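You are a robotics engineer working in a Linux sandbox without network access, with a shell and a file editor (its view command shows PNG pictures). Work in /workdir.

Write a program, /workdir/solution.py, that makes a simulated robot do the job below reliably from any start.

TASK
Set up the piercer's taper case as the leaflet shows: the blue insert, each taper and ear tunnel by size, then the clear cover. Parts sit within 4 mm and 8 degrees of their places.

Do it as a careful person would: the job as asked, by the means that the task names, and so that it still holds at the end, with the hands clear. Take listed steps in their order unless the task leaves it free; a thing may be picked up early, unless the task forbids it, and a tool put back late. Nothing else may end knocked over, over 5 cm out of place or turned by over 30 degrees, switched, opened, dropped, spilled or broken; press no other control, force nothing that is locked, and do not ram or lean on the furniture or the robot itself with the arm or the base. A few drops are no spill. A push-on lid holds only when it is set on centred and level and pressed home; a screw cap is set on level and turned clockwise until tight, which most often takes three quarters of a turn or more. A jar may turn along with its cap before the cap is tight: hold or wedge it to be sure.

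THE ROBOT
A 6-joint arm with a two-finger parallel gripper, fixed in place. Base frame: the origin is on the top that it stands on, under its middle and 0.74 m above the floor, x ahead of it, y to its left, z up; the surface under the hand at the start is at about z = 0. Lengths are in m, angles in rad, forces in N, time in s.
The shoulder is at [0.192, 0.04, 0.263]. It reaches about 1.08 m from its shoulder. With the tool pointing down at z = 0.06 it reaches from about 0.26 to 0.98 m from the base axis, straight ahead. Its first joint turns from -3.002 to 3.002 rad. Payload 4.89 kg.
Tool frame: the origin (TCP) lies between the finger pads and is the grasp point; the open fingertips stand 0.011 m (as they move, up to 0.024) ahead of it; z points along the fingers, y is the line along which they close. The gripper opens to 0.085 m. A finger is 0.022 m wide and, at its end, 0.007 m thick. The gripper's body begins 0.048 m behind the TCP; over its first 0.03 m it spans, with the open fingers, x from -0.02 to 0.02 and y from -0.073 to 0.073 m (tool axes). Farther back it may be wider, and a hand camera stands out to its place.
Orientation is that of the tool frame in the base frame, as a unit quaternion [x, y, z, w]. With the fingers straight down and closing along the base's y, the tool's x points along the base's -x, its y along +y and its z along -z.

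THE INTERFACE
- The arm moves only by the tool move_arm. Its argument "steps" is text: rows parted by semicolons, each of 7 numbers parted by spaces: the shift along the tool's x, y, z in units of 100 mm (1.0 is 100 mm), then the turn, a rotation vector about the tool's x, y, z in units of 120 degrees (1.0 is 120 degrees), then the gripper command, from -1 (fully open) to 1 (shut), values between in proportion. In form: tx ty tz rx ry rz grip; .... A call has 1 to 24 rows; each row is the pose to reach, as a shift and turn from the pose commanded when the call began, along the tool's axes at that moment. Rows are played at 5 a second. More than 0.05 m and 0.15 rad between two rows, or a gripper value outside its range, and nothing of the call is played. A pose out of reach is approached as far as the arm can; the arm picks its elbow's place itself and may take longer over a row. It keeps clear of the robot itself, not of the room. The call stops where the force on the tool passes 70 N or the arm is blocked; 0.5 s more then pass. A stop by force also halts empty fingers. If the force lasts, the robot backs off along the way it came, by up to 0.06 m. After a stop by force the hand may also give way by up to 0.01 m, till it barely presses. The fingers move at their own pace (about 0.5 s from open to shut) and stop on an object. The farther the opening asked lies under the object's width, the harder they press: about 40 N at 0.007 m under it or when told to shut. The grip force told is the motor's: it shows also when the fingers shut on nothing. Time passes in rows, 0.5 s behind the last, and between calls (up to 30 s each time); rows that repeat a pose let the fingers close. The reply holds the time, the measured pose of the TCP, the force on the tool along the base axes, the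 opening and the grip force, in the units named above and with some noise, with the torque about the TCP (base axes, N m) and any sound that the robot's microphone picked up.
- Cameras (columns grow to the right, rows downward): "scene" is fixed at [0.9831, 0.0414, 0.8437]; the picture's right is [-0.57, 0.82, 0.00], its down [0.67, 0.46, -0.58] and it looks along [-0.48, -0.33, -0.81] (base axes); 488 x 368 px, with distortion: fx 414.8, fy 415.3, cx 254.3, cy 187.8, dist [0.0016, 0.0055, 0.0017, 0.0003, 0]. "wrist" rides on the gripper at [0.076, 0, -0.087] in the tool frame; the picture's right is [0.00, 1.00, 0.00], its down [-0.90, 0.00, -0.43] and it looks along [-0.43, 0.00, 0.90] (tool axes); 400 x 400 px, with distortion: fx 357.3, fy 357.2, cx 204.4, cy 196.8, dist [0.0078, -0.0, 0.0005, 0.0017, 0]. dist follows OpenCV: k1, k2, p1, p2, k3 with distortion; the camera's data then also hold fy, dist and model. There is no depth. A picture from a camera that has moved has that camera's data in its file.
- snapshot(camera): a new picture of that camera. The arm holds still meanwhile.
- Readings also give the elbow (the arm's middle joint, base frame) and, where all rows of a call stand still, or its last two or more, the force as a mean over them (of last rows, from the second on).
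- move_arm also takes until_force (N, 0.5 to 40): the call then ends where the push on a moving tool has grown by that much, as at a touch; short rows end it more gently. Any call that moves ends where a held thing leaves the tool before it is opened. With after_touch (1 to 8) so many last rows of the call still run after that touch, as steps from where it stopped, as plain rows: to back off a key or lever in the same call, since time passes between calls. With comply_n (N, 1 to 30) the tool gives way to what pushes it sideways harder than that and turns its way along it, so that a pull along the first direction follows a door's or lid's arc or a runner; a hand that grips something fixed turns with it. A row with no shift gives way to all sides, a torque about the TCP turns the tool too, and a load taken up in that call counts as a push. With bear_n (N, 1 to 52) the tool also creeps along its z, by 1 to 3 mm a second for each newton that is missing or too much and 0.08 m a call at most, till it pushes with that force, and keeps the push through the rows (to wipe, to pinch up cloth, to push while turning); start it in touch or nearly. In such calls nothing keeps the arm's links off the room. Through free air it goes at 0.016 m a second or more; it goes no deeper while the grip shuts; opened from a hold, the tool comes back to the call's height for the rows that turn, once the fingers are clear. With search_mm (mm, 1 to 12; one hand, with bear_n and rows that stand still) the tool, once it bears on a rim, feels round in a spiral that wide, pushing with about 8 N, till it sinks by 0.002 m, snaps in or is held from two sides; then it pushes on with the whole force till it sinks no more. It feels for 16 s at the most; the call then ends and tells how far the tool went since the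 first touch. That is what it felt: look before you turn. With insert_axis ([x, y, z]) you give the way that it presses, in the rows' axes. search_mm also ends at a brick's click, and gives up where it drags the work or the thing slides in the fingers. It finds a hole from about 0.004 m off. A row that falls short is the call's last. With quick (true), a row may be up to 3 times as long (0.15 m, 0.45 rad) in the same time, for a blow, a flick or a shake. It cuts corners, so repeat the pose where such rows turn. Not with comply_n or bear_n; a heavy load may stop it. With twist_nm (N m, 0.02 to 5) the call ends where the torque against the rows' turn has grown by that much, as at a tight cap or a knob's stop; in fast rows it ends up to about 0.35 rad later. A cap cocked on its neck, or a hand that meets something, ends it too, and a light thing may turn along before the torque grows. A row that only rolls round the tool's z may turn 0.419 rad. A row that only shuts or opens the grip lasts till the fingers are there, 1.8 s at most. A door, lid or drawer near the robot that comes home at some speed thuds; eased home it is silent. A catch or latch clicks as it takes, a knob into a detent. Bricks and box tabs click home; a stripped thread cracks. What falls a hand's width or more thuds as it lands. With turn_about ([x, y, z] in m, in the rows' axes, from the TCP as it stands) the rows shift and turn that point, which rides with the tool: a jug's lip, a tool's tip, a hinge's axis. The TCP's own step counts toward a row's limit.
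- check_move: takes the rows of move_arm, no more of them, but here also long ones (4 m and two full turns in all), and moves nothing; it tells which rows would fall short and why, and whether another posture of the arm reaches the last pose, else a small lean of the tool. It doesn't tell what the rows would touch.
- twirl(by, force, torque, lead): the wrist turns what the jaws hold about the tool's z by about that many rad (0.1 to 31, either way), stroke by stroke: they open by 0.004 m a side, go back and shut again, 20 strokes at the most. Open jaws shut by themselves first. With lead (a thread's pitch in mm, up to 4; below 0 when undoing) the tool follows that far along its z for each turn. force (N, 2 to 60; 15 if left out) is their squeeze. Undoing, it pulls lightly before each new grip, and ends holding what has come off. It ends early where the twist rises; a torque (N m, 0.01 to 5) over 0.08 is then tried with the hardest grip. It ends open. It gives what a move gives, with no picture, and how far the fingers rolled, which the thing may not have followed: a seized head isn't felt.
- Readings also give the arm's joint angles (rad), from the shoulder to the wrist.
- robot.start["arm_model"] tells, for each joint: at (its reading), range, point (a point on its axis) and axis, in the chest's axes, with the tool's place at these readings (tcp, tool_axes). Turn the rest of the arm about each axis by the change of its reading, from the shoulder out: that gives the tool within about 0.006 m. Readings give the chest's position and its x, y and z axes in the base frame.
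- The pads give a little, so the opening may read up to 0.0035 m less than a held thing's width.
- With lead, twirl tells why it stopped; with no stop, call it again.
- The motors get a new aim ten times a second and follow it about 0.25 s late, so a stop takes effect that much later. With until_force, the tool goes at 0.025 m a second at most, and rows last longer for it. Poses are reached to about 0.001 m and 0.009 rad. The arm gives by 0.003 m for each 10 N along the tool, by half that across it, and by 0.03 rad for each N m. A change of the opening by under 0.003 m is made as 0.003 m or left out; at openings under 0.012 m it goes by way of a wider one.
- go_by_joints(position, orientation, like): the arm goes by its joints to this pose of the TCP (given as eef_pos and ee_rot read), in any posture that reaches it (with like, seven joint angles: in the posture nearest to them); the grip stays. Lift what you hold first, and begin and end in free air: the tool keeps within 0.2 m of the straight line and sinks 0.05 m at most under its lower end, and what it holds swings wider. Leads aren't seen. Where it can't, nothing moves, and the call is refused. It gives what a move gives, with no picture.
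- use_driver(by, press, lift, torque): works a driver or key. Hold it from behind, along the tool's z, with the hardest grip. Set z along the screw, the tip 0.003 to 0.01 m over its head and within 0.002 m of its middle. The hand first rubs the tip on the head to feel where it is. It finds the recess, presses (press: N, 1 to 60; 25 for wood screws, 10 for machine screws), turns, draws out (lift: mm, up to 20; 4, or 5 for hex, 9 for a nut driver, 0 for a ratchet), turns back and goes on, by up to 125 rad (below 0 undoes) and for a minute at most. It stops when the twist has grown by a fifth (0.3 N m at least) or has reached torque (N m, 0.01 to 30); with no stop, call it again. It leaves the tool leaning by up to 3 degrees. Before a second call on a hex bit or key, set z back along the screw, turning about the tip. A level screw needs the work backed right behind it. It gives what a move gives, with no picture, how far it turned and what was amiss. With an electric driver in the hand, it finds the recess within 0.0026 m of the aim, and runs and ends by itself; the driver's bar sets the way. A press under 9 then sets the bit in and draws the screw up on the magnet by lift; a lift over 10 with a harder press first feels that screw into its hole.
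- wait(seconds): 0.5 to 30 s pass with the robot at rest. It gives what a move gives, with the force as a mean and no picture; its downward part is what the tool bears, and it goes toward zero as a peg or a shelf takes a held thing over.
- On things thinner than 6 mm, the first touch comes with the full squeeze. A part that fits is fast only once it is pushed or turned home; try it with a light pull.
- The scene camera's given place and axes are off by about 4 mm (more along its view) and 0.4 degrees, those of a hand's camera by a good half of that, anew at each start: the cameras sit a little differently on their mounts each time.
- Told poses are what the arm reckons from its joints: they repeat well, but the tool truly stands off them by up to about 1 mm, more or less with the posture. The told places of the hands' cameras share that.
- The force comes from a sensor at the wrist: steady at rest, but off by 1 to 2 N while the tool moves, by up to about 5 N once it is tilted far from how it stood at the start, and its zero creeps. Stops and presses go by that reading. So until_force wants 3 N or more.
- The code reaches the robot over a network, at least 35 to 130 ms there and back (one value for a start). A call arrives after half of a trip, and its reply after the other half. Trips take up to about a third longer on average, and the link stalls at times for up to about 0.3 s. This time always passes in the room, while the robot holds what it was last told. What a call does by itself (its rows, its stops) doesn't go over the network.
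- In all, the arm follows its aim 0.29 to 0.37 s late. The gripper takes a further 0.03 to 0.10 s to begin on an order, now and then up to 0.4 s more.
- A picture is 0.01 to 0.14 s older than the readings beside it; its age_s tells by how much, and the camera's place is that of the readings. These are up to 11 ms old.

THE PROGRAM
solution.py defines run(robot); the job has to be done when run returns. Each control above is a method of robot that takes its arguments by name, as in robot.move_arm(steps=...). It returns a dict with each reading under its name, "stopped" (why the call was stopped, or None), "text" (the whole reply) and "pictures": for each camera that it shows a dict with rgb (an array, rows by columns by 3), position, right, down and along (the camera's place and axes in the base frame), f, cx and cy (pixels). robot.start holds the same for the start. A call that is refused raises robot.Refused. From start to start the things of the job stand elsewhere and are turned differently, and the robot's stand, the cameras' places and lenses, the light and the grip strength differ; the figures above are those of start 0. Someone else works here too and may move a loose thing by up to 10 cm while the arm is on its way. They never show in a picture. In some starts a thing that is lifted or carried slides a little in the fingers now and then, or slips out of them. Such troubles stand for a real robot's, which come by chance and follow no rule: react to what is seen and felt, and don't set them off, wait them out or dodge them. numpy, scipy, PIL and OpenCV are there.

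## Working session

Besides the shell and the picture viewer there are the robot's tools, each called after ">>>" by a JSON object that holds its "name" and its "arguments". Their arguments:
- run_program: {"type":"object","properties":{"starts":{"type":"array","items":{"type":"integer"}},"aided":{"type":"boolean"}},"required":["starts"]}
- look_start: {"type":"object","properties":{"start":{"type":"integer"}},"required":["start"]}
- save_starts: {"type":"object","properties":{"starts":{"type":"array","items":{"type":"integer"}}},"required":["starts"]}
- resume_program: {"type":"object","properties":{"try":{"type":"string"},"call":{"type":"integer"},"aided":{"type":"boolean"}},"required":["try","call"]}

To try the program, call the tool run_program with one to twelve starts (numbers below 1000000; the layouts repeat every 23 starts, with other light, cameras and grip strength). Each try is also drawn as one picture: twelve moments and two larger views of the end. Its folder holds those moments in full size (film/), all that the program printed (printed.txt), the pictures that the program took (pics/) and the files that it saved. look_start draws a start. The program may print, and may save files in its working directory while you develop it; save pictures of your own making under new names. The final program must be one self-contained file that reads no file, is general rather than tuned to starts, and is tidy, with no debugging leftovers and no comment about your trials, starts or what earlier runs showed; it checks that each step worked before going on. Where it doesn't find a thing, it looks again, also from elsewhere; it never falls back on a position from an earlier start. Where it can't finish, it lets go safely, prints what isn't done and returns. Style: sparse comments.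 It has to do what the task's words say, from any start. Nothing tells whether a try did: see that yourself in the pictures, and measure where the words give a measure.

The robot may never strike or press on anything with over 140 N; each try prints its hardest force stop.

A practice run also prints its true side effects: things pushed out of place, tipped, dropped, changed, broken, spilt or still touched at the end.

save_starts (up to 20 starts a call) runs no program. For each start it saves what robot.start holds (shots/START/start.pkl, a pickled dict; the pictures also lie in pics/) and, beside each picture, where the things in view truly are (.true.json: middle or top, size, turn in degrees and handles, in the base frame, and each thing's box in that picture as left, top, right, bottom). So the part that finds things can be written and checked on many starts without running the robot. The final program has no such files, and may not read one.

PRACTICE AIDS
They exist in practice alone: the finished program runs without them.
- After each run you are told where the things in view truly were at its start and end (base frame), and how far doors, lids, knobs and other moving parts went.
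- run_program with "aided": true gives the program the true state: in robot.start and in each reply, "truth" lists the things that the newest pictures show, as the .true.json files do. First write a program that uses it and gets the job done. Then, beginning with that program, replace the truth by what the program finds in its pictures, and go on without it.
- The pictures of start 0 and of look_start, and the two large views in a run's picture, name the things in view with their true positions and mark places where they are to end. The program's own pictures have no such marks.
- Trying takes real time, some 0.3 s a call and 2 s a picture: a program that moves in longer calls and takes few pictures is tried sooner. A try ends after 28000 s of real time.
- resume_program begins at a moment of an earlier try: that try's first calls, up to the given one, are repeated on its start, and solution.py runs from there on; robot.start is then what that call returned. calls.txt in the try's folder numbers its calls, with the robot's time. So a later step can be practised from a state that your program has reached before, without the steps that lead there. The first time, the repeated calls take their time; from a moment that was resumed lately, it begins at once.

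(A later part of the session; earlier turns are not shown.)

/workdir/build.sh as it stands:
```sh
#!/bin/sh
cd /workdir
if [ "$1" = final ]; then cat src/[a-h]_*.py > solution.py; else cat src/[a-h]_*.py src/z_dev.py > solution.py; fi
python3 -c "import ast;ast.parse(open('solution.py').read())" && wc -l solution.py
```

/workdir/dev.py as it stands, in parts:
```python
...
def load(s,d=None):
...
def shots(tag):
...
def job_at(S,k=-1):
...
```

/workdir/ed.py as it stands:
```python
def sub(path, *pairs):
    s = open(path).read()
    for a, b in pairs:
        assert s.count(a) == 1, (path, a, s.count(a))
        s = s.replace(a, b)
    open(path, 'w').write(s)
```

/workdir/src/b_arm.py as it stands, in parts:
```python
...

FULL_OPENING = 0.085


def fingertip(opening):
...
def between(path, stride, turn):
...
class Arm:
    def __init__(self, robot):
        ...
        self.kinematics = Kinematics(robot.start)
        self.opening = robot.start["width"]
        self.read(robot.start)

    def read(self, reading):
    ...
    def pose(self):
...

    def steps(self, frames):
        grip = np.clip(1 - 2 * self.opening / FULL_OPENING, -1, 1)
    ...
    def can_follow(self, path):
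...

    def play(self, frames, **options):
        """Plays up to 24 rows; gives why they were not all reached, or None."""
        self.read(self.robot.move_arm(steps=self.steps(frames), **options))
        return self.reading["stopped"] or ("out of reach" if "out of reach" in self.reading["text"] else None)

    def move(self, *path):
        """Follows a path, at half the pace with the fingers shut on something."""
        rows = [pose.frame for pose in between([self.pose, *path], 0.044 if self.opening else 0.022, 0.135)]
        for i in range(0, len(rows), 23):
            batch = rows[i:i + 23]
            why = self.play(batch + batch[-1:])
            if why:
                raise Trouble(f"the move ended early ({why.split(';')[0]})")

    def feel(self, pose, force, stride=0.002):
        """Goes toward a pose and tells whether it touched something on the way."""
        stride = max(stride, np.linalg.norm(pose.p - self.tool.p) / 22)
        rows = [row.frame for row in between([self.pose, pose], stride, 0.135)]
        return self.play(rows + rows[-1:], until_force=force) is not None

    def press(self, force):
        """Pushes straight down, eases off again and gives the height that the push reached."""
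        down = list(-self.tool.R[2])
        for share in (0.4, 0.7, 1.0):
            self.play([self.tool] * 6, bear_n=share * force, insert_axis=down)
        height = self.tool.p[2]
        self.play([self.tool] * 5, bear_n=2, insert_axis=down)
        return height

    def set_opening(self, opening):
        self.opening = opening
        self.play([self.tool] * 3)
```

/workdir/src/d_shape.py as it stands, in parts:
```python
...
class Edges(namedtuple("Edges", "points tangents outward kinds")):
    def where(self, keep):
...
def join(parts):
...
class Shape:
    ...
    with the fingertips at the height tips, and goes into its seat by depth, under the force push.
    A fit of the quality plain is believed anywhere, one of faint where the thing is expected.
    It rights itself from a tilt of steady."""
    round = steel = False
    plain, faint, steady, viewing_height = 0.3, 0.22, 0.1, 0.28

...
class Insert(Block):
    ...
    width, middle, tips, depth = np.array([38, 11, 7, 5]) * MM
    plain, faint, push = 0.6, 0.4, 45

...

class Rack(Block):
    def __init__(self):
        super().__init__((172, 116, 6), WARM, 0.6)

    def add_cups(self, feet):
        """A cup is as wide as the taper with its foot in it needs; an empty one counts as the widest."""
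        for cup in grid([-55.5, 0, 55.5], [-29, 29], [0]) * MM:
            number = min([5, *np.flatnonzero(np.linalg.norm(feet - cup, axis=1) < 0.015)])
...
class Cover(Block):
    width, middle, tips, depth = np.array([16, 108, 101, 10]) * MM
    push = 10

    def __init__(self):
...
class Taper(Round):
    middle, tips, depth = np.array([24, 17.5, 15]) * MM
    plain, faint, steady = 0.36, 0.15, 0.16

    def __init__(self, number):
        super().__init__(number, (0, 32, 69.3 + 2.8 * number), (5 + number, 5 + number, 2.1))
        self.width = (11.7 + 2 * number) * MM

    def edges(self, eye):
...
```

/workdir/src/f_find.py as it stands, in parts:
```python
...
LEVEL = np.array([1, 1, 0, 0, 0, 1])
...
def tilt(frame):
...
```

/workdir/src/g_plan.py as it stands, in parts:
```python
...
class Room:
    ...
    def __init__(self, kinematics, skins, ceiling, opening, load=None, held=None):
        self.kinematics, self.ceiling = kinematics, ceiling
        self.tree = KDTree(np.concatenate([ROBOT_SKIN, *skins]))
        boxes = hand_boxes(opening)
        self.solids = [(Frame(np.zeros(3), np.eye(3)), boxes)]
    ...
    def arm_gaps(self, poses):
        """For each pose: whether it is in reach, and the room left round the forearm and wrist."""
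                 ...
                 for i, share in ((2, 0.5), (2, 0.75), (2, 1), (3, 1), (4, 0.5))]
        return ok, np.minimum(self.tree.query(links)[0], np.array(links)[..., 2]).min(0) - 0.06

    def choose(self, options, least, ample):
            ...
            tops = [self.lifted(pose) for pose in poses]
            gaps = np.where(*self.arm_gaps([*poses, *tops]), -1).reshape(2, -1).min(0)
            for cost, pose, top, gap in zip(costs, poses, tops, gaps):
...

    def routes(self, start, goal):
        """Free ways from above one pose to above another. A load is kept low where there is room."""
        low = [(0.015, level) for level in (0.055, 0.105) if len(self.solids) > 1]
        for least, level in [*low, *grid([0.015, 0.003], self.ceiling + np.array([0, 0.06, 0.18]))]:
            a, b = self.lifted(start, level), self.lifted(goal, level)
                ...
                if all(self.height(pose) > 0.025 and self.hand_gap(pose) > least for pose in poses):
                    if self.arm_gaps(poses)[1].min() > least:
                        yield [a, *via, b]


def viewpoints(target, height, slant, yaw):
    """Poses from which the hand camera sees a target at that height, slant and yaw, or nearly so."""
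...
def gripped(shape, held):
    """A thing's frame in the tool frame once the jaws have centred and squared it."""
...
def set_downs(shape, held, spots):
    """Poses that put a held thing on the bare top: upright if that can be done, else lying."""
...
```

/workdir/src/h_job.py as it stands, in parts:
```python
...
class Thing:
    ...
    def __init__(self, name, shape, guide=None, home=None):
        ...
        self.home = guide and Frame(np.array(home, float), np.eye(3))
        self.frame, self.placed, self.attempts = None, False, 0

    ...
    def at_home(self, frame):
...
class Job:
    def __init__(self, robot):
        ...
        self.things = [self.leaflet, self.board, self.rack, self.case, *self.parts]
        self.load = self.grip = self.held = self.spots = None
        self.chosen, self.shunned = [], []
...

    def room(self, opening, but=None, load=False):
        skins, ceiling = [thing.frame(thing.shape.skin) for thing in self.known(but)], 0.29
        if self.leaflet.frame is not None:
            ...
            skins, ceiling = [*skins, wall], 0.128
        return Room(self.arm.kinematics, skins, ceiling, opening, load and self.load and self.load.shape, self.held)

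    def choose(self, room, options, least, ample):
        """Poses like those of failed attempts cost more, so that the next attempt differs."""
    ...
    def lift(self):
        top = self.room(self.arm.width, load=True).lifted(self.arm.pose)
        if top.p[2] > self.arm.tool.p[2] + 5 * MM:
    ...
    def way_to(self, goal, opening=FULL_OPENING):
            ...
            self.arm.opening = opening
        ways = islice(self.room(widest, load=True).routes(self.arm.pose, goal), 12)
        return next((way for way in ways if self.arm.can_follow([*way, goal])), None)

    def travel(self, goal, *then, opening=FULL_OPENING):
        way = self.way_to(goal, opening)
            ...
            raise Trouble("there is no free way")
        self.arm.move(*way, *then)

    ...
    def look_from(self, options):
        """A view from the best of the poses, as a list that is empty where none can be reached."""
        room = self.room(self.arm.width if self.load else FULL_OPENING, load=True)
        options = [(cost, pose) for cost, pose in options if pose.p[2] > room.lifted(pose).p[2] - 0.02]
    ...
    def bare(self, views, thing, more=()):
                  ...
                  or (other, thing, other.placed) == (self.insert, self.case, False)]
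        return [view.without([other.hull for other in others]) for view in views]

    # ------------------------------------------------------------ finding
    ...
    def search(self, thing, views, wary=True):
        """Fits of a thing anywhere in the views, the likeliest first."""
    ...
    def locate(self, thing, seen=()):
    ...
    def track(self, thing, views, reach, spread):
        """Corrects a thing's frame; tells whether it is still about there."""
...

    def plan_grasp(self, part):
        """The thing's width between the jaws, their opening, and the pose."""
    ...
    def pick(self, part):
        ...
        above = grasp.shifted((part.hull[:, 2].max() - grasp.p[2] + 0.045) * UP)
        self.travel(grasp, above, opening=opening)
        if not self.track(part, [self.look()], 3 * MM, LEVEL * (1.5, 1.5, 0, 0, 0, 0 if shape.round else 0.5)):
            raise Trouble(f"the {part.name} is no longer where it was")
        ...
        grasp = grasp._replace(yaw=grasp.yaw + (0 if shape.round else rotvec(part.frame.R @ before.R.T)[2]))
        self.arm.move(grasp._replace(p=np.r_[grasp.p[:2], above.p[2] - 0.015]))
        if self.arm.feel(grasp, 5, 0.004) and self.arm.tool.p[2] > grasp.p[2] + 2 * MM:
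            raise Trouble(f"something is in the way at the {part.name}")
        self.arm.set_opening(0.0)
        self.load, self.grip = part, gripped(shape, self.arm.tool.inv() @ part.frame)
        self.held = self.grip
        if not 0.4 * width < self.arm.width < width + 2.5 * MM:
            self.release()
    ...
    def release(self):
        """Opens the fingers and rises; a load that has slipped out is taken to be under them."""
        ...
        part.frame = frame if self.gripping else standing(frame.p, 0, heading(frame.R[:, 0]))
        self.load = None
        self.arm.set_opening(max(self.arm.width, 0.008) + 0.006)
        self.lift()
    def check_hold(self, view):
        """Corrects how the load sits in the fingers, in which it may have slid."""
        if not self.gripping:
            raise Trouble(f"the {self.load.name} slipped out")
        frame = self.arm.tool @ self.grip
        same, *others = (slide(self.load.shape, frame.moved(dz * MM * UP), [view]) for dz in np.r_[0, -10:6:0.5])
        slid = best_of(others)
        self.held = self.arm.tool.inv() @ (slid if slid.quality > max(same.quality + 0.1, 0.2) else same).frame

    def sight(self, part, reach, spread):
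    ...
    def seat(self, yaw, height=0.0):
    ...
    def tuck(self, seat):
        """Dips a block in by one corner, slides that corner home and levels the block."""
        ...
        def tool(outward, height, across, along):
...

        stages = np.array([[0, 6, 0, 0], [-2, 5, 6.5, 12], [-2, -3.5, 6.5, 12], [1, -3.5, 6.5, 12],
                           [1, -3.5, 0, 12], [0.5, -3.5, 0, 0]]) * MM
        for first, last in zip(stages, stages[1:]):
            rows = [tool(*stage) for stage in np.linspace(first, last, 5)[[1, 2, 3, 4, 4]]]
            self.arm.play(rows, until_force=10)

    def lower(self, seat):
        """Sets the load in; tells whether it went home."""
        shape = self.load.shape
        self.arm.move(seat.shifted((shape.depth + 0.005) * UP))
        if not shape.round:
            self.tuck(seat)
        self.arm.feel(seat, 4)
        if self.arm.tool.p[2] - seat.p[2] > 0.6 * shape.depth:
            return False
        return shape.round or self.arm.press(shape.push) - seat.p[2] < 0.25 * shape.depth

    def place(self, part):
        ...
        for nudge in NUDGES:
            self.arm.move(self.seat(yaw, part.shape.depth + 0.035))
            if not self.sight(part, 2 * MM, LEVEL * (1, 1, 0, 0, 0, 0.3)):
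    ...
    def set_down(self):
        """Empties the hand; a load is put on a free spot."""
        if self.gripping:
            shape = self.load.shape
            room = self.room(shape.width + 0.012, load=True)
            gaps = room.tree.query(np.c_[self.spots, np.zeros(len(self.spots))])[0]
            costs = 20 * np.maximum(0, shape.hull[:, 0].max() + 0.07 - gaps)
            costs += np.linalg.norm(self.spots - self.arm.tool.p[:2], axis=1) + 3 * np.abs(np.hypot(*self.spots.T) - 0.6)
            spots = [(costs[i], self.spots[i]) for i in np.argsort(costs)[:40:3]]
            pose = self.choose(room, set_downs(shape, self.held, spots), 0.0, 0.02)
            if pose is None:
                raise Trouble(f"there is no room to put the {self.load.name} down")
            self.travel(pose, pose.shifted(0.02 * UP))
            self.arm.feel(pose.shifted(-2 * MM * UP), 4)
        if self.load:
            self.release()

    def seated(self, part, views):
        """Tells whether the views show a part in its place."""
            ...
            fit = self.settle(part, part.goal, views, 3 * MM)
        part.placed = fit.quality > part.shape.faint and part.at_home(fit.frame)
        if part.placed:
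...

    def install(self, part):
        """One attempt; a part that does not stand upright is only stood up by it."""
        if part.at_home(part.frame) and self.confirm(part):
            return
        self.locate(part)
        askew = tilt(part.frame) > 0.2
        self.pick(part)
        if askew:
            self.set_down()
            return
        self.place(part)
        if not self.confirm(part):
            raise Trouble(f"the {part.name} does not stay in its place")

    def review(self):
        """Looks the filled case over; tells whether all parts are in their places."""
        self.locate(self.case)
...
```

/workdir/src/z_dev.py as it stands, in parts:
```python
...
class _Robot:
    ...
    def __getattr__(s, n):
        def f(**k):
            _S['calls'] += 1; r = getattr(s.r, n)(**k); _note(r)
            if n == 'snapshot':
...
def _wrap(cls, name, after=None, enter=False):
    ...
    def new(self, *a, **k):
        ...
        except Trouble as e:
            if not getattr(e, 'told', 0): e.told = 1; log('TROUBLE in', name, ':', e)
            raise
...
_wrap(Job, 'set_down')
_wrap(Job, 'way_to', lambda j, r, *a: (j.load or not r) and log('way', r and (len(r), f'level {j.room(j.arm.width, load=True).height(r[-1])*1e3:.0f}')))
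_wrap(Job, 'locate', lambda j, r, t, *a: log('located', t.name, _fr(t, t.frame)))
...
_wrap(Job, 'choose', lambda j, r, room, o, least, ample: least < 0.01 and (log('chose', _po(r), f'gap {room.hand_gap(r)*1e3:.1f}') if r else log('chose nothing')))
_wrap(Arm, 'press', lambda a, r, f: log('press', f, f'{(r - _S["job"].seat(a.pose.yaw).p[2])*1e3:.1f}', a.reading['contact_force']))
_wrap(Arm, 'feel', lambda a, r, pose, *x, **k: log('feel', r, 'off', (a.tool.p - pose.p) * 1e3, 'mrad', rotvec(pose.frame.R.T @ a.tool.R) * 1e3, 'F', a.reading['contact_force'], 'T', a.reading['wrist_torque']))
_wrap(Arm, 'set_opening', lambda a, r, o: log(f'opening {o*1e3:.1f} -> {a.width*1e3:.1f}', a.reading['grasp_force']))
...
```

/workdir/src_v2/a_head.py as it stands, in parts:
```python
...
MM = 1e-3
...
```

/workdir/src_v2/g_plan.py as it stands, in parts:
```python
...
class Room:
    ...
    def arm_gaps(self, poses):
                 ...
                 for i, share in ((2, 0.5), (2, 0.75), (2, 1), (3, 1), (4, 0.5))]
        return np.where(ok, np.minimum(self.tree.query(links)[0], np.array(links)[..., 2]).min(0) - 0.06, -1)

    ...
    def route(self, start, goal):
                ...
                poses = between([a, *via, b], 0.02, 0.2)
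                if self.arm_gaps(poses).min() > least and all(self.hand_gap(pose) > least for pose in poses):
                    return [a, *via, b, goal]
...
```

```bash
cd /workdir && cp -r src src_v3 && python3 - <<'E'
from ed import sub
s=open('src/b_arm.py').read()
i=s.index('    def steps(self, frames):')
s=s[:i]+'''    def play(self, frames, **options):
        """Plays up to 24 rows; gives why they were not all reached, or None."""
        grip = np.clip(1 - 2 * self.opening / FULL_OPENING, -1, 1)
        rows = [self.tool.inv() @ frame for frame in frames]
        rows = [np.r_[row.p * 10, rotvec(row.R) / np.radians(120), grip] for row in rows]
        try:
            self.read(self.robot.move_arm(steps=";".join(" ".join(f"{v:.6f}" for v in row) for row in rows), **options))
        except self.robot.Refused as refusal:
            raise Trouble(f"a move was refused ({refusal})") from refusal
        if "left the tool" in (self.reading["stopped"] or ""):
            raise Trouble("the load slipped out")
        return self.reading["stopped"] or ("out of reach" if "out of reach" in self.reading["text"] else None)

    def glide(self, frame, **options):
        """A short move to any frame."""
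        shift, turn = frame.p - self.tool.p, rotvec(frame.R @ self.tool.R.T)
        return self.play([self.tool.moved(share * shift, share * turn) for share in (0.25, 0.5, 0.75, 1, 1)], **options)

    def move(self, *path):
        """Follows a path, at half the pace with the fingers shut on something."""
        if abs(self.tool.R[2, 1]) > 0.04:
            self.glide(self.pose.frame)
        rows = [pose.frame for pose in between([self.pose, *path], 0.044 if self.opening else 0.022, 0.135)]
        for i in range(0, len(rows), 23):
            batch = rows[i:i + 23]
            why = self.play(batch + batch[-1:])
            if why:
                raise Trouble(f"the move ended early ({why.split(';')[0]})")

    def feel(self, pose, force, stride=0.002):
        """Goes toward a pose till it touches something; gives how far short of it that was."""
        stride = max(stride, np.linalg.norm(pose.p - self.tool.p) / 22)
        rows = [row.frame for row in between([self.pose, pose], stride, 0.135)]
        self.play(rows + rows[-1:], until_force=force)
        return np.linalg.norm(pose.p - self.tool.p)

    def approach(self, pose):
        if self.feel(pose, 6, 0.004) > 2.5 * MM:
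            raise Trouble("something is in the way")

    def press(self, pose, force):
        """Pushes down toward a pose and eases off again; gives how far above it the push ended."""
        aim = pose.p[2] - force * GIVE
        push = [self.tool.moved(z * UP) for z in np.linspace(0, aim - self.tool.p[2], 20)]
        stopped = self.play(push + 3 * push[-1:])
        height = self.tool.p[2]
        if not stopped:
            self.glide(self.tool.moved((height - aim) * UP))
        return height - pose.p[2]

    def set_opening(self, opening):
        self.opening = opening
        self.play([self.tool] * 3)
'''
s=s.replace("FULL_OPENING = 0.085\n","FULL_OPENING = 0.085\nGIVE = 0.35 * MM  # how far the tool falls short of its aim for each newton\n")
open('src/b_arm.py','w').write(s)
sub('src/g_plan.py',
("""        \"\"\"For each pose: whether it is in reach, and the room left round the forearm and wrist.\"\"\"""","""        \"\"\"For each pose the room left round the forearm and wrist, or -1 where it is out of reach.\"\"\""""),
("        return ok, np.minimum(self.tree.query(links)[0], np.array(links)[..., 2]).min(0) - 0.06",
 "        return np.where(ok, np.minimum(self.tree.query(links)[0], np.array(links)[..., 2]).min(0) - 0.06, -1)"),
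("np.where(*self.arm_gaps([*poses, *tops]), -1).reshape","self.arm_gaps([*poses, *tops]).reshape"),
("""    def routes(self, start, goal):
        \"\"\"Free ways from above one pose to above another. A load is kept low where there is room.\"\"\"""","""    def route(self, start, goal):
        \"\"\"A free way from above one pose to above another, or None. A load is kept low where there is room.\"\"\""""),
("""                    if self.arm_gaps(poses)[1].min() > least:
                        yield [a, *via, b]
""","""                    if self.arm_gaps(poses)[1:].min() > least:
                        return [a, *via, b]
        return None
"""))
sub('src/d_shape.py',
("""    A fit of the quality plain is believed anywhere, one of faint where the thing is expected.
""","""    A fit of the quality plain is believed anywhere, one of faint where the thing is expected, one of dim in its seat.
"""),
("    plain, faint, steady, viewing_height = 0.3, 0.22, 0.1, 0.28","    plain, faint, dim, steady, viewing_height = 0.3, 0.22, 0.3, 0.1, 0.28"),
("    plain, faint, push = 0.6, 0.4, 45","    plain, faint, dim, push = 0.6, 0.4, 0.4, 45"),
("    push = 10\n","    plain, faint, push = 0.42, 0.36, 10\n"),
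("        self.width = (11.7 + 2 * number) * MM\n","        self.width, self.dim = (11.7 + 2 * number) * MM, 0.2 if self.steel else 0.06\n"),
("""class Rack(Block):
    def __init__""","""class Rack(Block):
    cups = grid([-55.5, 0, 55.5], [-29, 29], [0]) * MM

    def __init__"""),
("        for cup in grid([-55.5, 0, 55.5], [-29, 29], [0]) * MM:","        for cup in self.cups:"),
)
sub('src/h_job.py',
("        self.load = self.grip = self.held = self.spots = None","        self.load = self.grip = self.held = self.gripped_width = self.spots = None"),
("""        ways = islice(self.room(widest, load=True).routes(self.arm.pose, goal), 12)
        return next((way for way in ways if self.arm.can_follow([*way, goal])), None)

    def travel(self, goal, *then, opening=FULL_OPENING):""","""        return self.room(widest, load=True).route(self.arm.pose, goal)

    def travel(self, goal, opening=FULL_OPENING):"""),
("        self.arm.move(*way, *then)","        self.arm.move(*way)"),
("""        return [view.without([other.hull for other in others]) for view in views]
""","""        hulls = [other.hull for other in others]
        if thing is self.tunnels[-1] and self.rack.frame is not None:
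            hulls += [self.rack.frame(cup + thing.shape.hull + 4 * MM * UP) for cup in Rack.cups]
        return [view.without(hulls) for view in views]
"""),
("""    def plan_grasp(self, part):""","""    def verify(self, thing):
        views = self.look_from(viewpoints(thing.centre, thing.shape.viewing_height, 0.4, self.arm.pose.yaw))
        if not self.track(thing, views, 3 * MM, LEVEL):
            self.locate(thing)

    def plan_grasp(self, part):"""),
("""        self.travel(grasp, above, opening=opening)
""","""        self.travel(grasp, opening)
        self.arm.approach(above)
"""),
("""        self.arm.move(grasp._replace(p=np.r_[grasp.p[:2], above.p[2] - 0.015]))
        if self.arm.feel(grasp, 5, 0.004) and self.arm.tool.p[2] > grasp.p[2] + 2 * MM:
            raise Trouble(f"something is in the way at the {part.name}")
        self.arm.set_opening(0.0)
        self.load, self.grip = part, gripped(shape, self.arm.tool.inv() @ part.frame)
        self.held = self.grip
""","""        self.arm.approach(grasp._replace(p=np.r_[grasp.p[:2], above.p[2] - 0.015]))
        self.arm.approach(grasp)
        self.arm.set_opening(0.0)
        self.load, self.gripped_width = part, self.arm.width
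        self.held = self.grip = gripped(shape, self.arm.tool.inv() @ part.frame)
"""),
("""        if not self.gripping:
            raise Trouble(f"the {self.load.name} slipped out")
        frame = self.arm.tool @ self.grip
""","""        frame = self.arm.tool @ self.grip
        if self.arm.width < self.gripped_width - 1.2 * MM:
            self.held = self.arm.tool.inv() @ frame.moved(-0.05 * UP)
            raise Trouble(f"the {self.load.name} has slipped")
"""),
("""        stages = np.array([[0, 6, 0, 0], [-2, 5, 6.5, 12], [-2, -3.5, 6.5, 12], [1, -3.5, 6.5, 12],
                           [1, -3.5, 0, 12], [0.5, -3.5, 0, 0]]) * MM
        for first, last in zip(stages, stages[1:]):
            rows = [tool(*stage) for stage in np.linspace(first, last, 5)[[1, 2, 3, 4, 4]]]
            self.arm.play(rows, until_force=10)
""","""        for stage in ([-2, 5, 6.5, 12], [-2, -3.5, 6.5, 12], [1, -3.5, 6.5, 12], [1, -3.5, 0, 12], [0.5, -3.5, 0, 0]):
            self.arm.glide(tool(*np.array(stage) * MM), until_force=10)
"""),
("""        self.arm.move(seat.shifted((shape.depth + 0.005) * UP))
        if not shape.round:
            self.tuck(seat)
        self.arm.feel(seat, 4)
        if self.arm.tool.p[2] - seat.p[2] > 0.6 * shape.depth:
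            return False
        return shape.round or self.arm.press(shape.push) - seat.p[2] < 0.25 * shape.depth
""","""        self.arm.feel(seat.shifted((shape.depth + 0.005) * UP), 6, 0.004)
        if not shape.round:
            self.tuck(seat)
        if self.arm.feel(seat, 4) > 0.6 * shape.depth + 0.5 * MM:
            return False
        return shape.round or self.arm.press(seat, shape.push) < 0.25 * shape.depth
"""),
("            self.arm.move(self.seat(yaw, part.shape.depth + 0.035))","            self.arm.approach(self.seat(yaw, part.shape.depth + 0.035))"),
("""            pose = self.choose(room, set_downs(shape, self.held, spots), 0.0, 0.02)
            if pose is None:
                raise Trouble(f"there is no room to put the {self.load.name} down")
            self.travel(pose, pose.shifted(0.02 * UP))
            self.arm.feel(pose.shifted(-2 * MM * UP), 4)
""","""            pose = self.choose(self.room(shape.width + 0.012), set_downs(shape, self.grip, spots), 0.0, 0.02)
            if pose is None:
                raise Trouble(f"there is no room to put the {self.load.name} down")
            self.travel(pose)
            self.arm.feel(pose.shifted(-2 * MM * UP), 4)
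"""),
("""            room = self.room(shape.width + 0.012, load=True)
            gaps = room.tree""","""            room = self.room(shape.width + 0.012)
            gaps = room.tree"""),
("self.choose(self.room(shape.width + 0.012), set_downs","self.choose(room, set_downs"),
("fit.quality > part.shape.faint and part.at_home","fit.quality > part.shape.dim and part.at_home"),
("""        self.locate(part)
        askew = tilt(part.frame) > 0.2
""","""        self.locate(part)
        if part.at_home(part.frame) and self.confirm(part):
            return
        if part is not self.cover:
            self.verify(self.cover)
        askew = tilt(part.frame) > 0.2
"""),
)
sub('src/z_dev.py',
("""_wrap(Arm, 'press', lambda a, r, f: log('press', f, f'{(r - _S["job"].seat(a.pose.yaw).p[2])*1e3:.1f}', a.reading['contact_force']))""",
 """_wrap(Arm, 'press', lambda a, r, p, f: log('press', f, f'{r*1e3:.1f}', _S['forces'][-2:]))"""),
("lambda a, r, pose, *x, **k: log('feel', r, 'off',","lambda a, r, pose, f, *x, **k: (f < 5 or r > .0015) and log('feel', f, 'off',"),
("_S['calls'] += 1; r = getattr(s.r, n)(**k); _note(r)","_S['calls'] += 1; r = getattr(s.r, n)(**k); _note(r); _S['forces'] = _S.get('forces', [])[-3:] + [r.get('contact_force')]"),
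)
E
grep -n "def feel" -A6 src/b_arm.py; ./build.sh
```

```text
128:    def feel(self, pose, force, stride=0.002):
129-        """Goes toward a pose till it touches something; gives how far short of it that was."""
130-        stride = max(stride, np.linalg.norm(pose.p - self.tool.p) / 22)
131-        rows = [row.frame for row in between([self.pose, pose], stride, 0.135)]
132-        self.play(rows + rows[-1:], until_force=force)
133-        return np.linalg.norm(pose.p - self.tool.p)
134-
1600 solution.py
```

```bash
cd /workdir && python3 - <<'E'
from ed import sub
sub('src/b_arm.py',
('''    def move(self, *path):
        """Follows a path, at half the pace with the fingers shut on something."""
        if abs(self.tool.R[2, 1]) > 0.04:
            self.glide(self.pose.frame)
''','''    def level_jaws(self):
        if abs(self.tool.R[2, 1]) > 0.04:
            self.glide(self.pose.frame.moved(3 * MM * UP))

    def move(self, *path):
        """Follows a path, at half the pace with the fingers shut on something."""
        self.level_jaws()
'''),
('''        stride = max(stride, np.linalg.norm(pose.p - self.tool.p) / 22)
''','''        self.level_jaws()
        stride = max(stride, np.linalg.norm(pose.p - self.tool.p) / 22)
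'''))
sub('src/h_job.py',
("        self.frame, self.placed, self.attempts = None, False, 0","        self.frame, self.placed, self.pressed, self.attempts = None, False, False, 0"),
("""    def room(self, opening, but=None, load=False):
""","""    def room(self, opening, but=None, held=None):
"""),
("opening, load and self.load and self.load.shape, self.held)","opening, held and self.load.shape, held)"),
("self.room(self.arm.width, load=True).lifted","self.room(self.arm.width, held=self.held).lifted"),
("self.room(widest, load=True)","self.room(widest, held=self.held)"),
("else FULL_OPENING, load=True)","else FULL_OPENING, held=self.held)"),
("            room = self.room(shape.width + 0.012)\n","            room = self.room(shape.width + 0.012, held=self.grip)\n"),
("        self.load = None\n","        self.load = self.held = None\n"),
("        self.load, self.gripped_width = part, self.arm.width\n","        self.load, self.gripped_width, part.pressed = part, self.arm.width, False\n"),
("""        return shape.round or self.arm.press(seat, shape.push) < 0.25 * shape.depth
""","""        return shape.round or self.press_home(seat)

    def press_home(self, seat):
        part = self.load
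        part.pressed = self.arm.press(seat, part.shape.push) < 0.25 * part.shape.depth
        return part.pressed
"""),
("""    def install(self, part):
        \"\"\"One attempt; a part that does not stand upright is only stood up by it.\"\"\"
        if part.at_home(part.frame) and self.confirm(part):
            return
        self.locate(part)
        if part.at_home(part.frame) and self.confirm(part):
            return
        if part is not self.cover:
            self.verify(self.cover)
        askew = tilt(part.frame) > 0.2
        self.pick(part)
        if askew:
            self.set_down()
            return
        self.place(part)
""","""    def already_in(self, part):
        return part.at_home(part.frame) and (part.shape.round or part.pressed) and self.confirm(part)

    def install(self, part):
        \"\"\"One attempt; a part that does not stand upright is only stood up by it.\"\"\"
        if self.already_in(part):
            return
        self.locate(part)
        if self.already_in(part):
            return
        if part is not self.cover:
            self.verify(self.cover)
        self.pick(part)
        if tilt(part.frame) > 0.2:
            self.set_down()
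            return
        if part.shape.round or not part.at_home(part.frame):
            self.place(part)
        else:
            self.press_home(self.arm.pose)
            self.release()
"""),
("""            if self.load:
                self.arm.feel(self.arm.pose.shifted(-self.arm.tool.p[2] * UP), 4)
                self.release()
""","""            if self.gripping:
                self.arm.feel(self.arm.pose.shifted(-self.arm.tool.p[2] * UP), 4)
            if self.load:
                self.release()
"""))
sub('src/z_dev.py',("j.room(j.arm.width, load=True)","j.room(j.arm.width, held=j.held)"))
E
grep -n "load=True" src/*.py t*.py | cut -c1-120; ./build.sh; sed -i 's/if t.name == s\[.load.\]: j.load, j.held, j.grip = t, F(s\[.held.\]), F(s\[.held.\])/if t.name == s["load"]: j.load, j.held, j.grip, j.gripped_width = t, F(s["held"]), F(s["held"]), t.shape.width/' mkresume.py; grep -n gripped_width mkresume.py | cut -c1-80
```

```text
t11.py:9:    room=j.room(shape.width+.012,load=True)
1616 solution.py
20:        if t.name == s["load"]: j.load, j.held, j.grip, j.gripped_width = t, 
```

>>> {"name": "run_program", "arguments": {"starts": [17,21,2,15], "aided": true}}

```text
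start 17: the program crashed; ended at 53 s after 32 calls; force stops 0; side effects: none; picture: runs/019_start17/film.png
truly, at the start (base frame, m): taper case middle [0.645, -0.21, 0.007], turned 171.0 degrees; taper insert middle [0.641, -0.356, 0.008], turned -177.0 degrees; taper middle [0.923, -0.178, 0.041], turned 148.0 degrees; ear tunnel middle [0.41, -0.228, 0.014], turned -180.0 degrees; taper middle [0.845, -0.197, 0.042], turned 148.0 degrees; ear tunnel middle [0.47, -0.092, 0.008], turned -87.0 degrees; taper middle [0.939, -0.257, 0.044], turned 148.0 degrees; ear tunnel middle [0.353, -0.058, 0.008], turned -98.0 degrees; taper middle [0.97, -0.208, 0.045], turned 148.0 degrees; ear tunnel middle [0.3, -0.175, 0.008], turned 57.0 degrees; taper middle [0.892, -0.227, 0.047], turned 148.0 degrees; ear tunnel middle [0.463, -0.263, 0.011], turned -122.0 degrees; taper middle [0.857, -0.131, 0.048], turned 23.0 degrees; ear tunnel middle [0.393, -0.035, 0.008], turned 21.0 degrees; case cover middle [0.399, -0.403, 0.058], turned 178.0 degrees; drip board middle [0.41, -0.201, 0.003], turned -180.0 degrees
truly, at the end (base frame, m): taper case middle [0.645, -0.21, 0.007], turned 171.0 degrees; taper insert middle [0.641, -0.356, 0.008], turned -177.0 degrees; taper middle [0.923, -0.178, 0.041], turned 148.0 degrees; ear tunnel middle [0.41, -0.228, 0.014], turned -180.0 degrees; taper middle [0.845, -0.197, 0.042], turned 148.0 degrees; ear tunnel middle [0.47, -0.092, 0.008], turned -87.0 degrees; taper middle [0.939, -0.257, 0.044], turned 148.0 degrees; ear tunnel middle [0.353, -0.058, 0.008], turned -98.0 degrees; taper middle [0.97, -0.208, 0.045], turned 148.0 degrees; ear tunnel middle [0.3, -0.175, 0.008], turned 57.0 degrees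; taper middle [0.892, -0.227, 0.047], turned 148.0 degrees; ear tunnel middle [0.463, -0.263, 0.011], turned -122.0 degrees; taper middle [0.857, -0.131, 0.048], turned 23.0 degrees; ear tunnel middle [0.393, -0.035, 0.008], turned 21.0 degrees; case cover middle [0.399, -0.403, 0.058], turned 178.0 degrees; drip board middle [0.41, -0.201, 0.003], turned -180.0 degrees
Traceback (most recent call last):
  File "solution.py", line 1612, in run
    try: (_resumed if '_resumed' in globals() else _run)(_Robot(robot))
         ~~~~~~~~~~~~~~~~~~~~~~~~~~~~~~~~~~~~~~~~~~~~~~~^^^^^^^^^^^^^^^
  File "solution.py", line 1519, in run
    job.work()
    ~~~~~~~~^^
  File "solution.py", line 1485, in work
    self.take_stock()
    ~~~~~~~~~~~~~~~^^
  File "solution.py", line 1574, in new
    try: r = old(self, *a, **k)
             ~~~^^^^^^^^^^^^^^^
  File "solution.py", line 1245, in take_stock
    if self.calibrate():
       ~~~~~~~~~~~~~~^^
  File "solution.py", line 1574, in new
    try: r = old(self, *a, **k)
             ~~~^^^^^^^^^^^^^^^
  File "solution.py", line 1265, in calibrate
    views += self.look_from((abs(off), Pose(place + z * UP, slack_yaw(place) + turn + off, 0))
             ~~~~~~~~~~~~~~^^^^^^^^^^^^^^^^^^^^^^^^^^^^^^^^^^^^^^^^^^^^^^^^^^^^^^^^^^^^^^^^^^^
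  File "solution.py", line 1126, in look_from
    way = pose and self.way_to(pose)
                   ~~~~~~~~~~~^^^^^^
  File "solution.py", line 1574, in new
    try: r = old(self, *a, **k)
             ~~~^^^^^^^^^^^^^^^
  File "solution.py", line 1108, in way_to
    return self.room(widest, held=self.held).route(self.arm.pose, goal)
           ~~~~~~~~~~~~~~~~~~~~~~~~~~~~~~~~~~~~~~~^^^^^^^^^^^^^^^^^^^^^
  File "solution.py", line 932, in route
    if self.arm_gaps(poses)[1:].min() > least:
       ~~~~~~~~~~~~~~~~~~~~~~~~~~~~^^
ValueError: zero-size array to reduction operation minimum which has no identity

start 21: the program ran to its end; ended at 1045 s after 534 calls; force stops 0; side effects: none; picture: runs/019_start21/film.png
truly, at the start (base frame, m): taper case middle [0.609, -0.231, 0.007], turned -179.0 degrees; taper insert middle [0.595, -0.347, 0.008], turned -5.0 degrees; taper middle [0.874, -0.278, 0.041], turned 144.0 degrees; ear tunnel middle [0.38, -0.254, 0.014], turned 51.0 degrees; taper middle [0.795, -0.292, 0.042], turned 144.0 degrees; ear tunnel middle [0.585, -0.009, 0.008], turned -115.0 degrees; taper middle [0.885, -0.358, 0.044], turned 144.0 degrees; ear tunnel middle [0.32, -0.138, 0.008], turned -2.0 degrees; taper middle [0.919, -0.312, 0.045], turned 144.0 degrees; ear tunnel middle [0.213, -0.254, 0.008], turned 110.0 degrees; taper middle [0.84, -0.325, 0.047], turned 144.0 degrees; ear tunnel middle [0.417, -0.271, 0.014], turned -1.0 degrees; taper middle [0.662, -0.024, 0.042], turned -75.0 degrees; ear tunnel middle [0.451, -0.055, 0.008], turned -163.0 degrees; case cover middle [0.32, -0.363, 0.058], turned -178.0 degrees; drip board middle [0.354, -0.22, 0.003], turned 179.0 degrees
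truly, at the end (base frame, m): taper case middle [0.608, -0.232, 0.007], turned -179.0 degrees; taper insert middle [0.609, -0.254, 0.012], turned -179.0 degrees; taper middle [0.697, -0.253, 0.039], turned -125.0 degrees; ear tunnel middle [0.696, -0.206, 0.012], turned -164.0 degrees; taper middle [0.664, -0.254, 0.04], turned -124.0 degrees; ear tunnel middle [0.664, -0.206, 0.012], turned -145.0 degrees; taper middle [0.631, -0.253, 0.042], turned 55.0 degrees; ear tunnel middle [0.63, -0.208, 0.012], turned -52.0 degrees; taper middle [0.596, -0.254, 0.043], turned -75.0 degrees; ear tunnel middle [0.595, -0.208, 0.012], turned 111.0 degrees; taper middle [0.56, -0.254, 0.045], turned -123.0 degrees; ear tunnel middle [0.559, -0.208, 0.012], turned 25.0 degrees; taper middle [0.523, -0.255, 0.046], turned 18.0 degrees; ear tunnel middle [0.521, -0.209, 0.012], turned -127.0 degrees; case cover middle [0.608, -0.232, 0.062], turned -179.0 degrees; drying rack middle [0.857, -0.302, 0.009], turned 144.0 degrees
Trying again, as the load slipped out.
Trying again, as the 18 mm taper has slipped.
Trying again, as the 20 mm taper has slipped.
The case is set up.

start 2: the program crashed; ended at 50 s after 32 calls; force stops 0; side effects: none; picture: runs/019_start2/film.png
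truly, at the start (base frame, m): taper case middle [0.692, -0.198, 0.007], turned -180.0 degrees; taper insert middle [0.721, -0.336, 0.008], turned 177.0 degrees; taper middle [0.935, -0.232, 0.041], turned -144.0 degrees; ear tunnel middle [0.439, -0.244, 0.014], turned 179.0 degrees; taper middle [0.925, -0.312, 0.042], turned -144.0 degrees; taper middle [1.015, -0.245, 0.044], turned -144.0 degrees; ear tunnel middle [0.435, -0.035, 0.008], turned 42.0 degrees; taper middle [0.98, -0.199, 0.045], turned -144.0 degrees; taper middle [0.97, -0.279, 0.047], turned -144.0 degrees; ear tunnel middle [0.493, -0.245, 0.014], turned 179.0 degrees; taper middle [0.896, -0.02, 0.042], turned -28.0 degrees; ear tunnel middle [0.575, -0.016, 0.008], turned 169.0 degrees; case cover middle [0.383, -0.376, 0.058], turned 160.0 degrees; drip board middle [0.439, -0.217, 0.003], turned 179.0 degrees
truly, at the end (base frame, m): taper case middle [0.692, -0.198, 0.007], turned -180.0 degrees; taper insert middle [0.721, -0.336, 0.008], turned 177.0 degrees; taper middle [0.935, -0.232, 0.041], turned -144.0 degrees; taper middle [0.925, -0.312, 0.042], turned -144.0 degrees; ear tunnel middle [0.494, -0.191, 0.014], turned 179.0 degrees; taper middle [1.015, -0.245, 0.044], turned -144.0 degrees; ear tunnel middle [0.435, -0.035, 0.008], turned 42.0 degrees; taper middle [0.98, -0.199, 0.045], turned -144.0 degrees; taper middle [0.97, -0.279, 0.047], turned -144.0 degrees; ear tunnel middle [0.493, -0.245, 0.014], turned 179.0 degrees; taper middle [0.896, -0.02, 0.042], turned -28.0 degrees; ear tunnel middle [0.575, -0.016, 0.008], turned 169.0 degrees; case cover middle [0.383, -0.376, 0.058], turned 160.0 degrees; drip board middle [0.439, -0.217, 0.003], turned 179.0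 degrees; drying rack middle [0.952, -0.255, 0.009], turned -144.0 degrees; leaflet middle [0.806, -0.507, 0.133], turned -173.0 degrees
Traceback (most recent call last):
  File "solution.py", line 1612, in run
    try: (_resumed if '_resumed' in globals() else _run)(_Robot(robot))
         ~~~~~~~~~~~~~~~~~~~~~~~~~~~~~~~~~~~~~~~~~~~~~~~^^^^^^^^^^^^^^^
  File "solution.py", line 1519, in run
    job.work()
    ~~~~~~~~^^
  File "solution.py", line 1485, in work
    self.take_stock()
    ~~~~~~~~~~~~~~~^^
  File "solution.py", line 1574, in new
    try: r = old(self, *a, **k)
             ~~~^^^^^^^^^^^^^^^
  File "solution.py", line 1245, in take_stock
    if self.calibrate():
       ~~~~~~~~~~~~~~^^
  File "solution.py", line 1574, in new
    try: r = old(self, *a, **k)
             ~~~^^^^^^^^^^^^^^^
  File "solution.py", line 1265, in calibrate
    views += self.look_from((abs(off), Pose(place + z * UP, slack_yaw(place) + turn + off, 0))
             ~~~~~~~~~~~~~~^^^^^^^^^^^^^^^^^^^^^^^^^^^^^^^^^^^^^^^^^^^^^^^^^^^^^^^^^^^^^^^^^^^
  File "solution.py", line 1126, in look_from
    way = pose and self.way_to(pose)
                   ~~~~~~~~~~~^^^^^^
  File "solution.py", line 1574, in new
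    try: r = old(self, *a, **k)
             ~~~^^^^^^^^^^^^^^^
  File "solution.py", line 1108, in way_to
    return self.room(widest, held=self.held).route(self.arm.pose, goal)
           ~~~~~~~~~~~~~~~~~~~~~~~~~~~~~~~~~~~~~~~^^^^^^^^^^^^^^^^^^^^^
  File "solution.py", line 932, in route
    if self.arm_gaps(poses)[1:].min() > least:
       ~~~~~~~~~~~~~~~~~~~~~~~~~~~~^^
ValueError: zero-size array to reduction operation minimum which has no identity

start 15: the program crashed; ended at 49 s after 32 calls; force stops 0; side effects: none; picture: runs/019_start15/film.png
truly, at the start (base frame, m): taper case middle [0.616, -0.164, 0.007], turned 92.0 degrees; taper insert middle [0.646, -0.329, 0.008], turned 0.0 degrees; taper middle [0.932, -0.19, 0.041], turned 177.0 degrees; ear tunnel middle [0.509, -0.282, 0.008], turned 39.0 degrees; taper middle [0.873, -0.244, 0.042], turned 177.0 degrees; ear tunnel middle [0.497, -0.163, 0.01], turned -23.0 degrees; taper middle [0.984, -0.251, 0.044], turned 177.0 degrees; ear tunnel middle [0.31, -0.299, 0.008], turned 54.0 degrees; taper middle [0.988, -0.193, 0.045], turned 177.0 degrees; ear tunnel middle [0.385, -0.255, 0.014], turned -94.0 degrees; taper middle [0.928, -0.248, 0.047], turned 177.0 degrees; ear tunnel middle [0.473, -0.211, 0.014], turned -58.0 degrees; taper middle [0.843, -0.126, 0.042], turned 117.0 degrees; ear tunnel middle [0.41, -0.146, 0.012], turned 113.0 degrees; case cover middle [0.443, -0.464, 0.058], turned 93.0 degrees; twine reel middle [0.29, -0.56, 0.03], turned 130.0 degrees
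truly, at the end (base frame, m): taper case middle [0.616, -0.164, 0.007], turned 92.0 degrees; taper insert middle [0.646, -0.329, 0.008], turned 0.0 degrees; taper middle [0.932, -0.19, 0.041], turned 177.0 degrees; ear tunnel middle [0.509, -0.282, 0.008], turned 39.0 degrees; taper middle [0.873, -0.244, 0.042], turned 177.0 degrees; ear tunnel middle [0.497, -0.163, 0.01], turned -23.0 degrees; taper middle [0.984, -0.251, 0.044], turned 177.0 degrees; ear tunnel middle [0.31, -0.299, 0.008], turned 54.0 degrees; taper middle [0.988, -0.193, 0.045], turned 177.0 degrees; taper middle [0.928, -0.248, 0.047], turned 177.0 degrees; ear tunnel middle [0.473, -0.211, 0.014], turned -58.0 degrees; taper middle [0.843, -0.126, 0.042], turned 117.0 degrees; ear tunnel middle [0.41, -0.146, 0.012], turned 113.0 degrees; case cover middle [0.443, -0.464, 0.058], turned 93.0 degrees; drip board middle [0.411, -0.206, 0.003], turned -174.0 degrees; drying rack middle [0.93, -0.219, 0.009], turned 177.0 degrees
Traceback (most recent call last):
  File "solution.py", line 1612, in run
    try: (_resumed if '_resumed' in globals() else _run)(_Robot(robot))
         ~~~~~~~~~~~~~~~~~~~~~~~~~~~~~~~~~~~~~~~~~~~~~~~^^^^^^^^^^^^^^^
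  File "solution.py", line 1519, in run
    job.work()
    ~~~~~~~~^^
  File "solution.py", line 1485, in work
    self.take_stock()
    ~~~~~~~~~~~~~~~^^
  File "solution.py", line 1574, in new
    try: r = old(self, *a, **k)
             ~~~^^^^^^^^^^^^^^^
  File "solution.py", line 1245, in take_stock
    if self.calibrate():
       ~~~~~~~~~~~~~~^^
  File "solution.py", line 1574, in new
    try: r = old(self, *a, **k)
             ~~~^^^^^^^^^^^^^^^
  File "solution.py", line 1265, in calibrate
    views += self.look_from((abs(off), Pose(place + z * UP, slack_yaw(place) + turn + off, 0))
             ~~~~~~~~~~~~~~^^^^^^^^^^^^^^^^^^^^^^^^^^^^^^^^^^^^^^^^^^^^^^^^^^^^^^^^^^^^^^^^^^^
  File "solution.py", line 1126, in look_from
    way = pose and self.way_to(pose)
                   ~~~~~~~~~~~^^^^^^
  File "solution.py", line 1574, in new
    try: r = old(self, *a, **k)
             ~~~^^^^^^^^^^^^^^^
  File "solution.py", line 1108, in way_to
    return self.room(widest, held=self.held).route(self.arm.pose, goal)
           ~~~~~~~~~~~~~~~~~~~~~~~~~~~~~~~~~~~~~~~^^^^^^^^^^^^^^^^^^^^^
  File "solution.py", line 932, in route
    if self.arm_gaps(poses)[1:].min() > least:
       ~~~~~~~~~~~~~~~~~~~~~~~~~~~~^^
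ValueError: zero-size array to reduction operation minimum which has no identity
```

```bash
cd /workdir && python3 - <<'E'
from ed import sub
sub('src/g_plan.py',("self.arm_gaps(poses)[1:].min()","self.arm_gaps(poses).min()"))
E
sed -i 's/load=True/held=j.held/' t11.py; ./build.sh; grep -E "press|tucked|TROUBLE|STOP|way None|TRUTH|\] end" runs/019_start21/log.txt | cut -c1-210; grep -B7 -A9 "taper has slipped" runs/019_start21/log.txt | cut -c1-190
```

```text
1616 solution.py
[65]   tucked [-1.2, 0.9, 2.3] [-0.08, -0.27, -0.02]
[68]   press 45 -2.1 [[-10.4, 4.6, 39.7], [-1.0, -2.2, 4.6]]
[176]   STOP stopped in row 10: the held thing left the tool; the commanded pose is now the measured one | [] F [0.7, 0.1, -0.3] T [0.0, 0.08, 0.02]
[176]   TROUBLE in place : the load slipped out
[177] TRUTH 16 mm taper moved [0.859, -0.305, 0.046] -> [0.861, -0.302, 0.045] tilt 0
[235]   TROUBLE in check_hold : the 18 mm taper has slipped
[285]   TROUBLE in check_hold : the 20 mm taper has slipped
[522]   tucked [0.3, 0.4, -3.2] [-0.08, 0.04, 0.01]
[525]   press 10 0.2 [[-1.3, 1.7, 9.6], [0.3, 0.4, -0.6]]
[534] end 1044.9 cpu=83
[227]  pick 18 mm taper t=462.4 cpu=57
[227]   chose (839.8,-325.2,47.4) yaw 90 lean 0 gap 37.2
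[230]   track 18 mm taper True q 0.53 (840.0,-324.9,46.2) tilt 0 err [-0.   0.1 -0.8] true tilt 0
[233]   opening 0.0 -> 19.6 33.1
[233]  place 18 mm taper t=475.5 cpu=58
[233]   chose (560.8,-254.6,44.8) yaw 1 lean -0 gap 15.8
[233]   way (2, 'level 105')
[235]   TROUBLE in check_hold : the 18 mm taper has slipped
[235] chose (580.7,-100.4,40.8) yaw -30 lean -0 gap 30.7
[235] way (2, 'level 55')
[237] feel 4 off [ 1.2 -0.6 43.9] mrad [ 3.3 -4.4 -1.6] F [0.5, 0.5, 0.8] T [-0.09, -0.04, 0.01]
[238] opening 16.3 -> 16.1 0.2
[239] released
[239] install 18 mm taper t=489.7 cpu=58
[246]   settle 18 mm taper q 0.59 (580.5,-99.9,41.7) tilt 1 err [0.5 0.1 0.7] true tilt 0
[246]  located 18 mm taper (580.5,-99.9,41.7) tilt 1 err [0.5 0.1 0.7] true tilt 0
[248]  track cover True q 0.65 (320.5,-363.0,58.0) yaw 1.8 tilt 0.0 err [0.5 0.  0. ] true yaw -178.0 tilt 0
--
[277]  pick 20 mm taper t=563.6 cpu=61
[277]   chose (661.7,-24.0,41.3) yaw 90 lean 0 gap 31.3
[280]   track 20 mm taper True q 0.40 (662.0,-23.5,41.6) tilt 0 err [-0.   0.5 -0.4] true tilt 0
[283]   opening 0.0 -> 21.6 33.0
[283]  place 20 mm taper t=576.8 cpu=61
[283]   chose (522.7,-255.1,45.6) yaw 1 lean -0 gap 17.3
[283]   way (2, 'level 105')
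[285]   TROUBLE in check_hold : the 20 mm taper has slipped
[285] chose (579.6,-99.8,41.6) yaw -30 lean -0 gap 31.6
[285] way (2, 'level 55')
[287] feel 4 off [-0.  -0.4 51. ] mrad [ 1.9 -4.8  4.7] F [0.1, 0.6, 0.7] T [-0.11, -0.03, 0.01]
[288] opening 15.2 -> 15.1 0.0
[289] released
[289] install 20 mm taper t=590.4 cpu=62
[296]   settle 20 mm taper q 0.47 (575.3,-104.5,41.6) tilt 0 err [ 0.3 -0.5 -0.4] true tilt 0
[296]  located 20 mm taper (575.3,-104.5,41.6) tilt 0 err [ 0.3 -0.5 -0.4] true tilt 0
[298]  track cover True q 0.65 (320.5,-363.0,58.0) yaw 1.9 tilt 0.0 err [0.5 0.  0. ] true yaw -178.0 tilt 0
```

```bash
cd /workdir && python3 - <<'E'
from ed import sub
sub('src/b_arm.py',
("GIVE = 0.35 * MM","GIVE = 0.37 * MM"),
("""        self.opening = robot.start["width"]
""","""        self.opening, self.hold, self.slipped = robot.start["width"], 0.0, False
"""),
("""        if "left the tool" in (self.reading["stopped"] or ""):
            raise Trouble("the load slipped out")
""","""        if self.width < self.hold - 1.2 * MM or "left the tool" in (self.reading["stopped"] or ""):
            self.hold, self.slipped = self.width, True
            raise Trouble("the load slipped")
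"""),
("""        \"\"\"Follows a path, at half the pace with the fingers shut on something.\"\"\"
        self.level_jaws()
        rows = [pose.frame for pose in between([self.pose, *path], 0.044 if self.opening else 0.022, 0.135)]
        for i in range(0, len(rows), 23):
            batch = rows[i:i + 23]
""","""        \"\"\"Follows a path; with a load at half the pace and in short calls, each of which checks the hold.\"\"\"
        self.level_jaws()
        stride, count = (0.022, 6) if self.hold else (0.044, 23)
        rows = [pose.frame for pose in between([self.pose, *path], stride, 0.135)]
        for i in range(0, len(rows), count):
            batch = rows[i:i + count]
"""),
("""        self.opening = opening
        self.play([self.tool] * 3)
""","""        self.opening, self.hold, self.slipped = opening, 0.0, False
        self.play([self.tool] * 3)

    def grip(self):
        self.set_opening(0.0)
        self.hold = self.width
"""))
sub('src/g_plan.py',
("        self.kinematics, self.ceiling = kinematics, ceiling\n","        self.kinematics, self.ceiling = kinematics, ceiling\n        self.low_levels = [load.carry, 0.105] if load else []\n"),
("        low = [(0.015, level) for level in (0.055, 0.105) if len(self.solids) > 1]\n","        low = [(0.015, level) for level in self.low_levels]\n"))
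sub('src/d_shape.py',
("    It rights itself from a tilt of steady.\"\"\"","    It rights itself from a tilt of steady, and is carried no lower than carry.\"\"\""),
("    plain, faint, dim, steady, viewing_height = 0.3, 0.22, 0.3, 0.1, 0.28","    plain, faint, dim = 0.3, 0.22, 0.3\n    steady, carry, viewing_height = 0.1, 0.055, 0.28"),
("    plain, faint, steady = 0.36, 0.15, 0.16","    plain, faint, steady, carry = 0.36, 0.15, 0.16, 0.08"))
sub('src/h_job.py',
("self.held = self.gripped_width = self.spots","self.held = self.spots"),
("""        self.arm.set_opening(0.0)
        self.load, self.gripped_width, part.pressed = part, self.arm.width, False
""","""        self.arm.grip()
        self.load, part.pressed = part, False
"""),
("""        if self.arm.width < self.gripped_width - 1.2 * MM:
            self.held = self.arm.tool.inv() @ frame.moved(-0.05 * UP)
            raise Trouble(f"the {self.load.name} has slipped")
""",""),
("""            shape = self.load.shape
            room = self.room(shape.width + 0.012, held=self.grip)
""","""            shape = self.load.shape
            if self.arm.slipped:
                self.held = self.grip.moved(-0.05 * self.arm.tool.R[2])
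            room = self.room(shape.width + 0.012, held=self.grip)
"""))
sub('src/z_dev.py',("if not getattr(e, 'told', 0): e.told = 1; log('TROUBLE in', name, ':', e)","if not getattr(e, 'told', 0): e.told = 1; log('TROUBLE in', name, ':', e, f\"w {_S['job'].arm.width*1e3:.1f} at\", _S['job'].arm.tool.p * 1e3)"))
s=open('mkresume.py').read()
s=s.replace('j.load, j.held, j.grip, j.gripped_width = t, F(s["held"]), F(s["held"]), t.shape.width','j.load, j.held, j.grip, j.arm.hold = t, F(s["held"]), F(s["held"]), j.arm.width')
open('mkresume.py','w').write(s)
E
./build.sh
cat > rep.py <<'E'
# usage: rep.py NNN : trouble lines of a batch
import sys,glob,re
for d in sorted(glob.glob(f'/workdir/runs/{sys.argv[1]}_*')):
    L=open(d+'/log.txt').read().split('\n'); cur=''; out=[]
    for l in L:
        m=re.search(r'install (.*) t=',l)
        if m: cur=m.group(1)
        if re.search(r'TROUBLE|way None|Error|STOP (?!.*left the tool)',l): out.append(f'   {cur}: '+re.sub(r' +',' ',l)[:150])
    print(d.split('/')[-1],[l for l in L if '] end' in l],[re.search(r'press \S+ (\S+)',l).group(1) for l in L if ' press ' in l]); print('\n'.join(out[:int(sys.argv[2]) if len(sys.argv)>2 else 8]))
E
python3 - <<'E'
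# dry run of the planner with a stand-in robot, to catch plain bugs before the simulator
import sys; sys.path.insert(0,'/workdir')
from dev import *
X=shots('019_start21'); j=job_at(X,40); r=j.room(0.085)
p=Pose(np.array([.6,-.2,.2]),0.,0.); print(r.route(p,p) is not None)
E
```

```text
1623 solution.py
True
```

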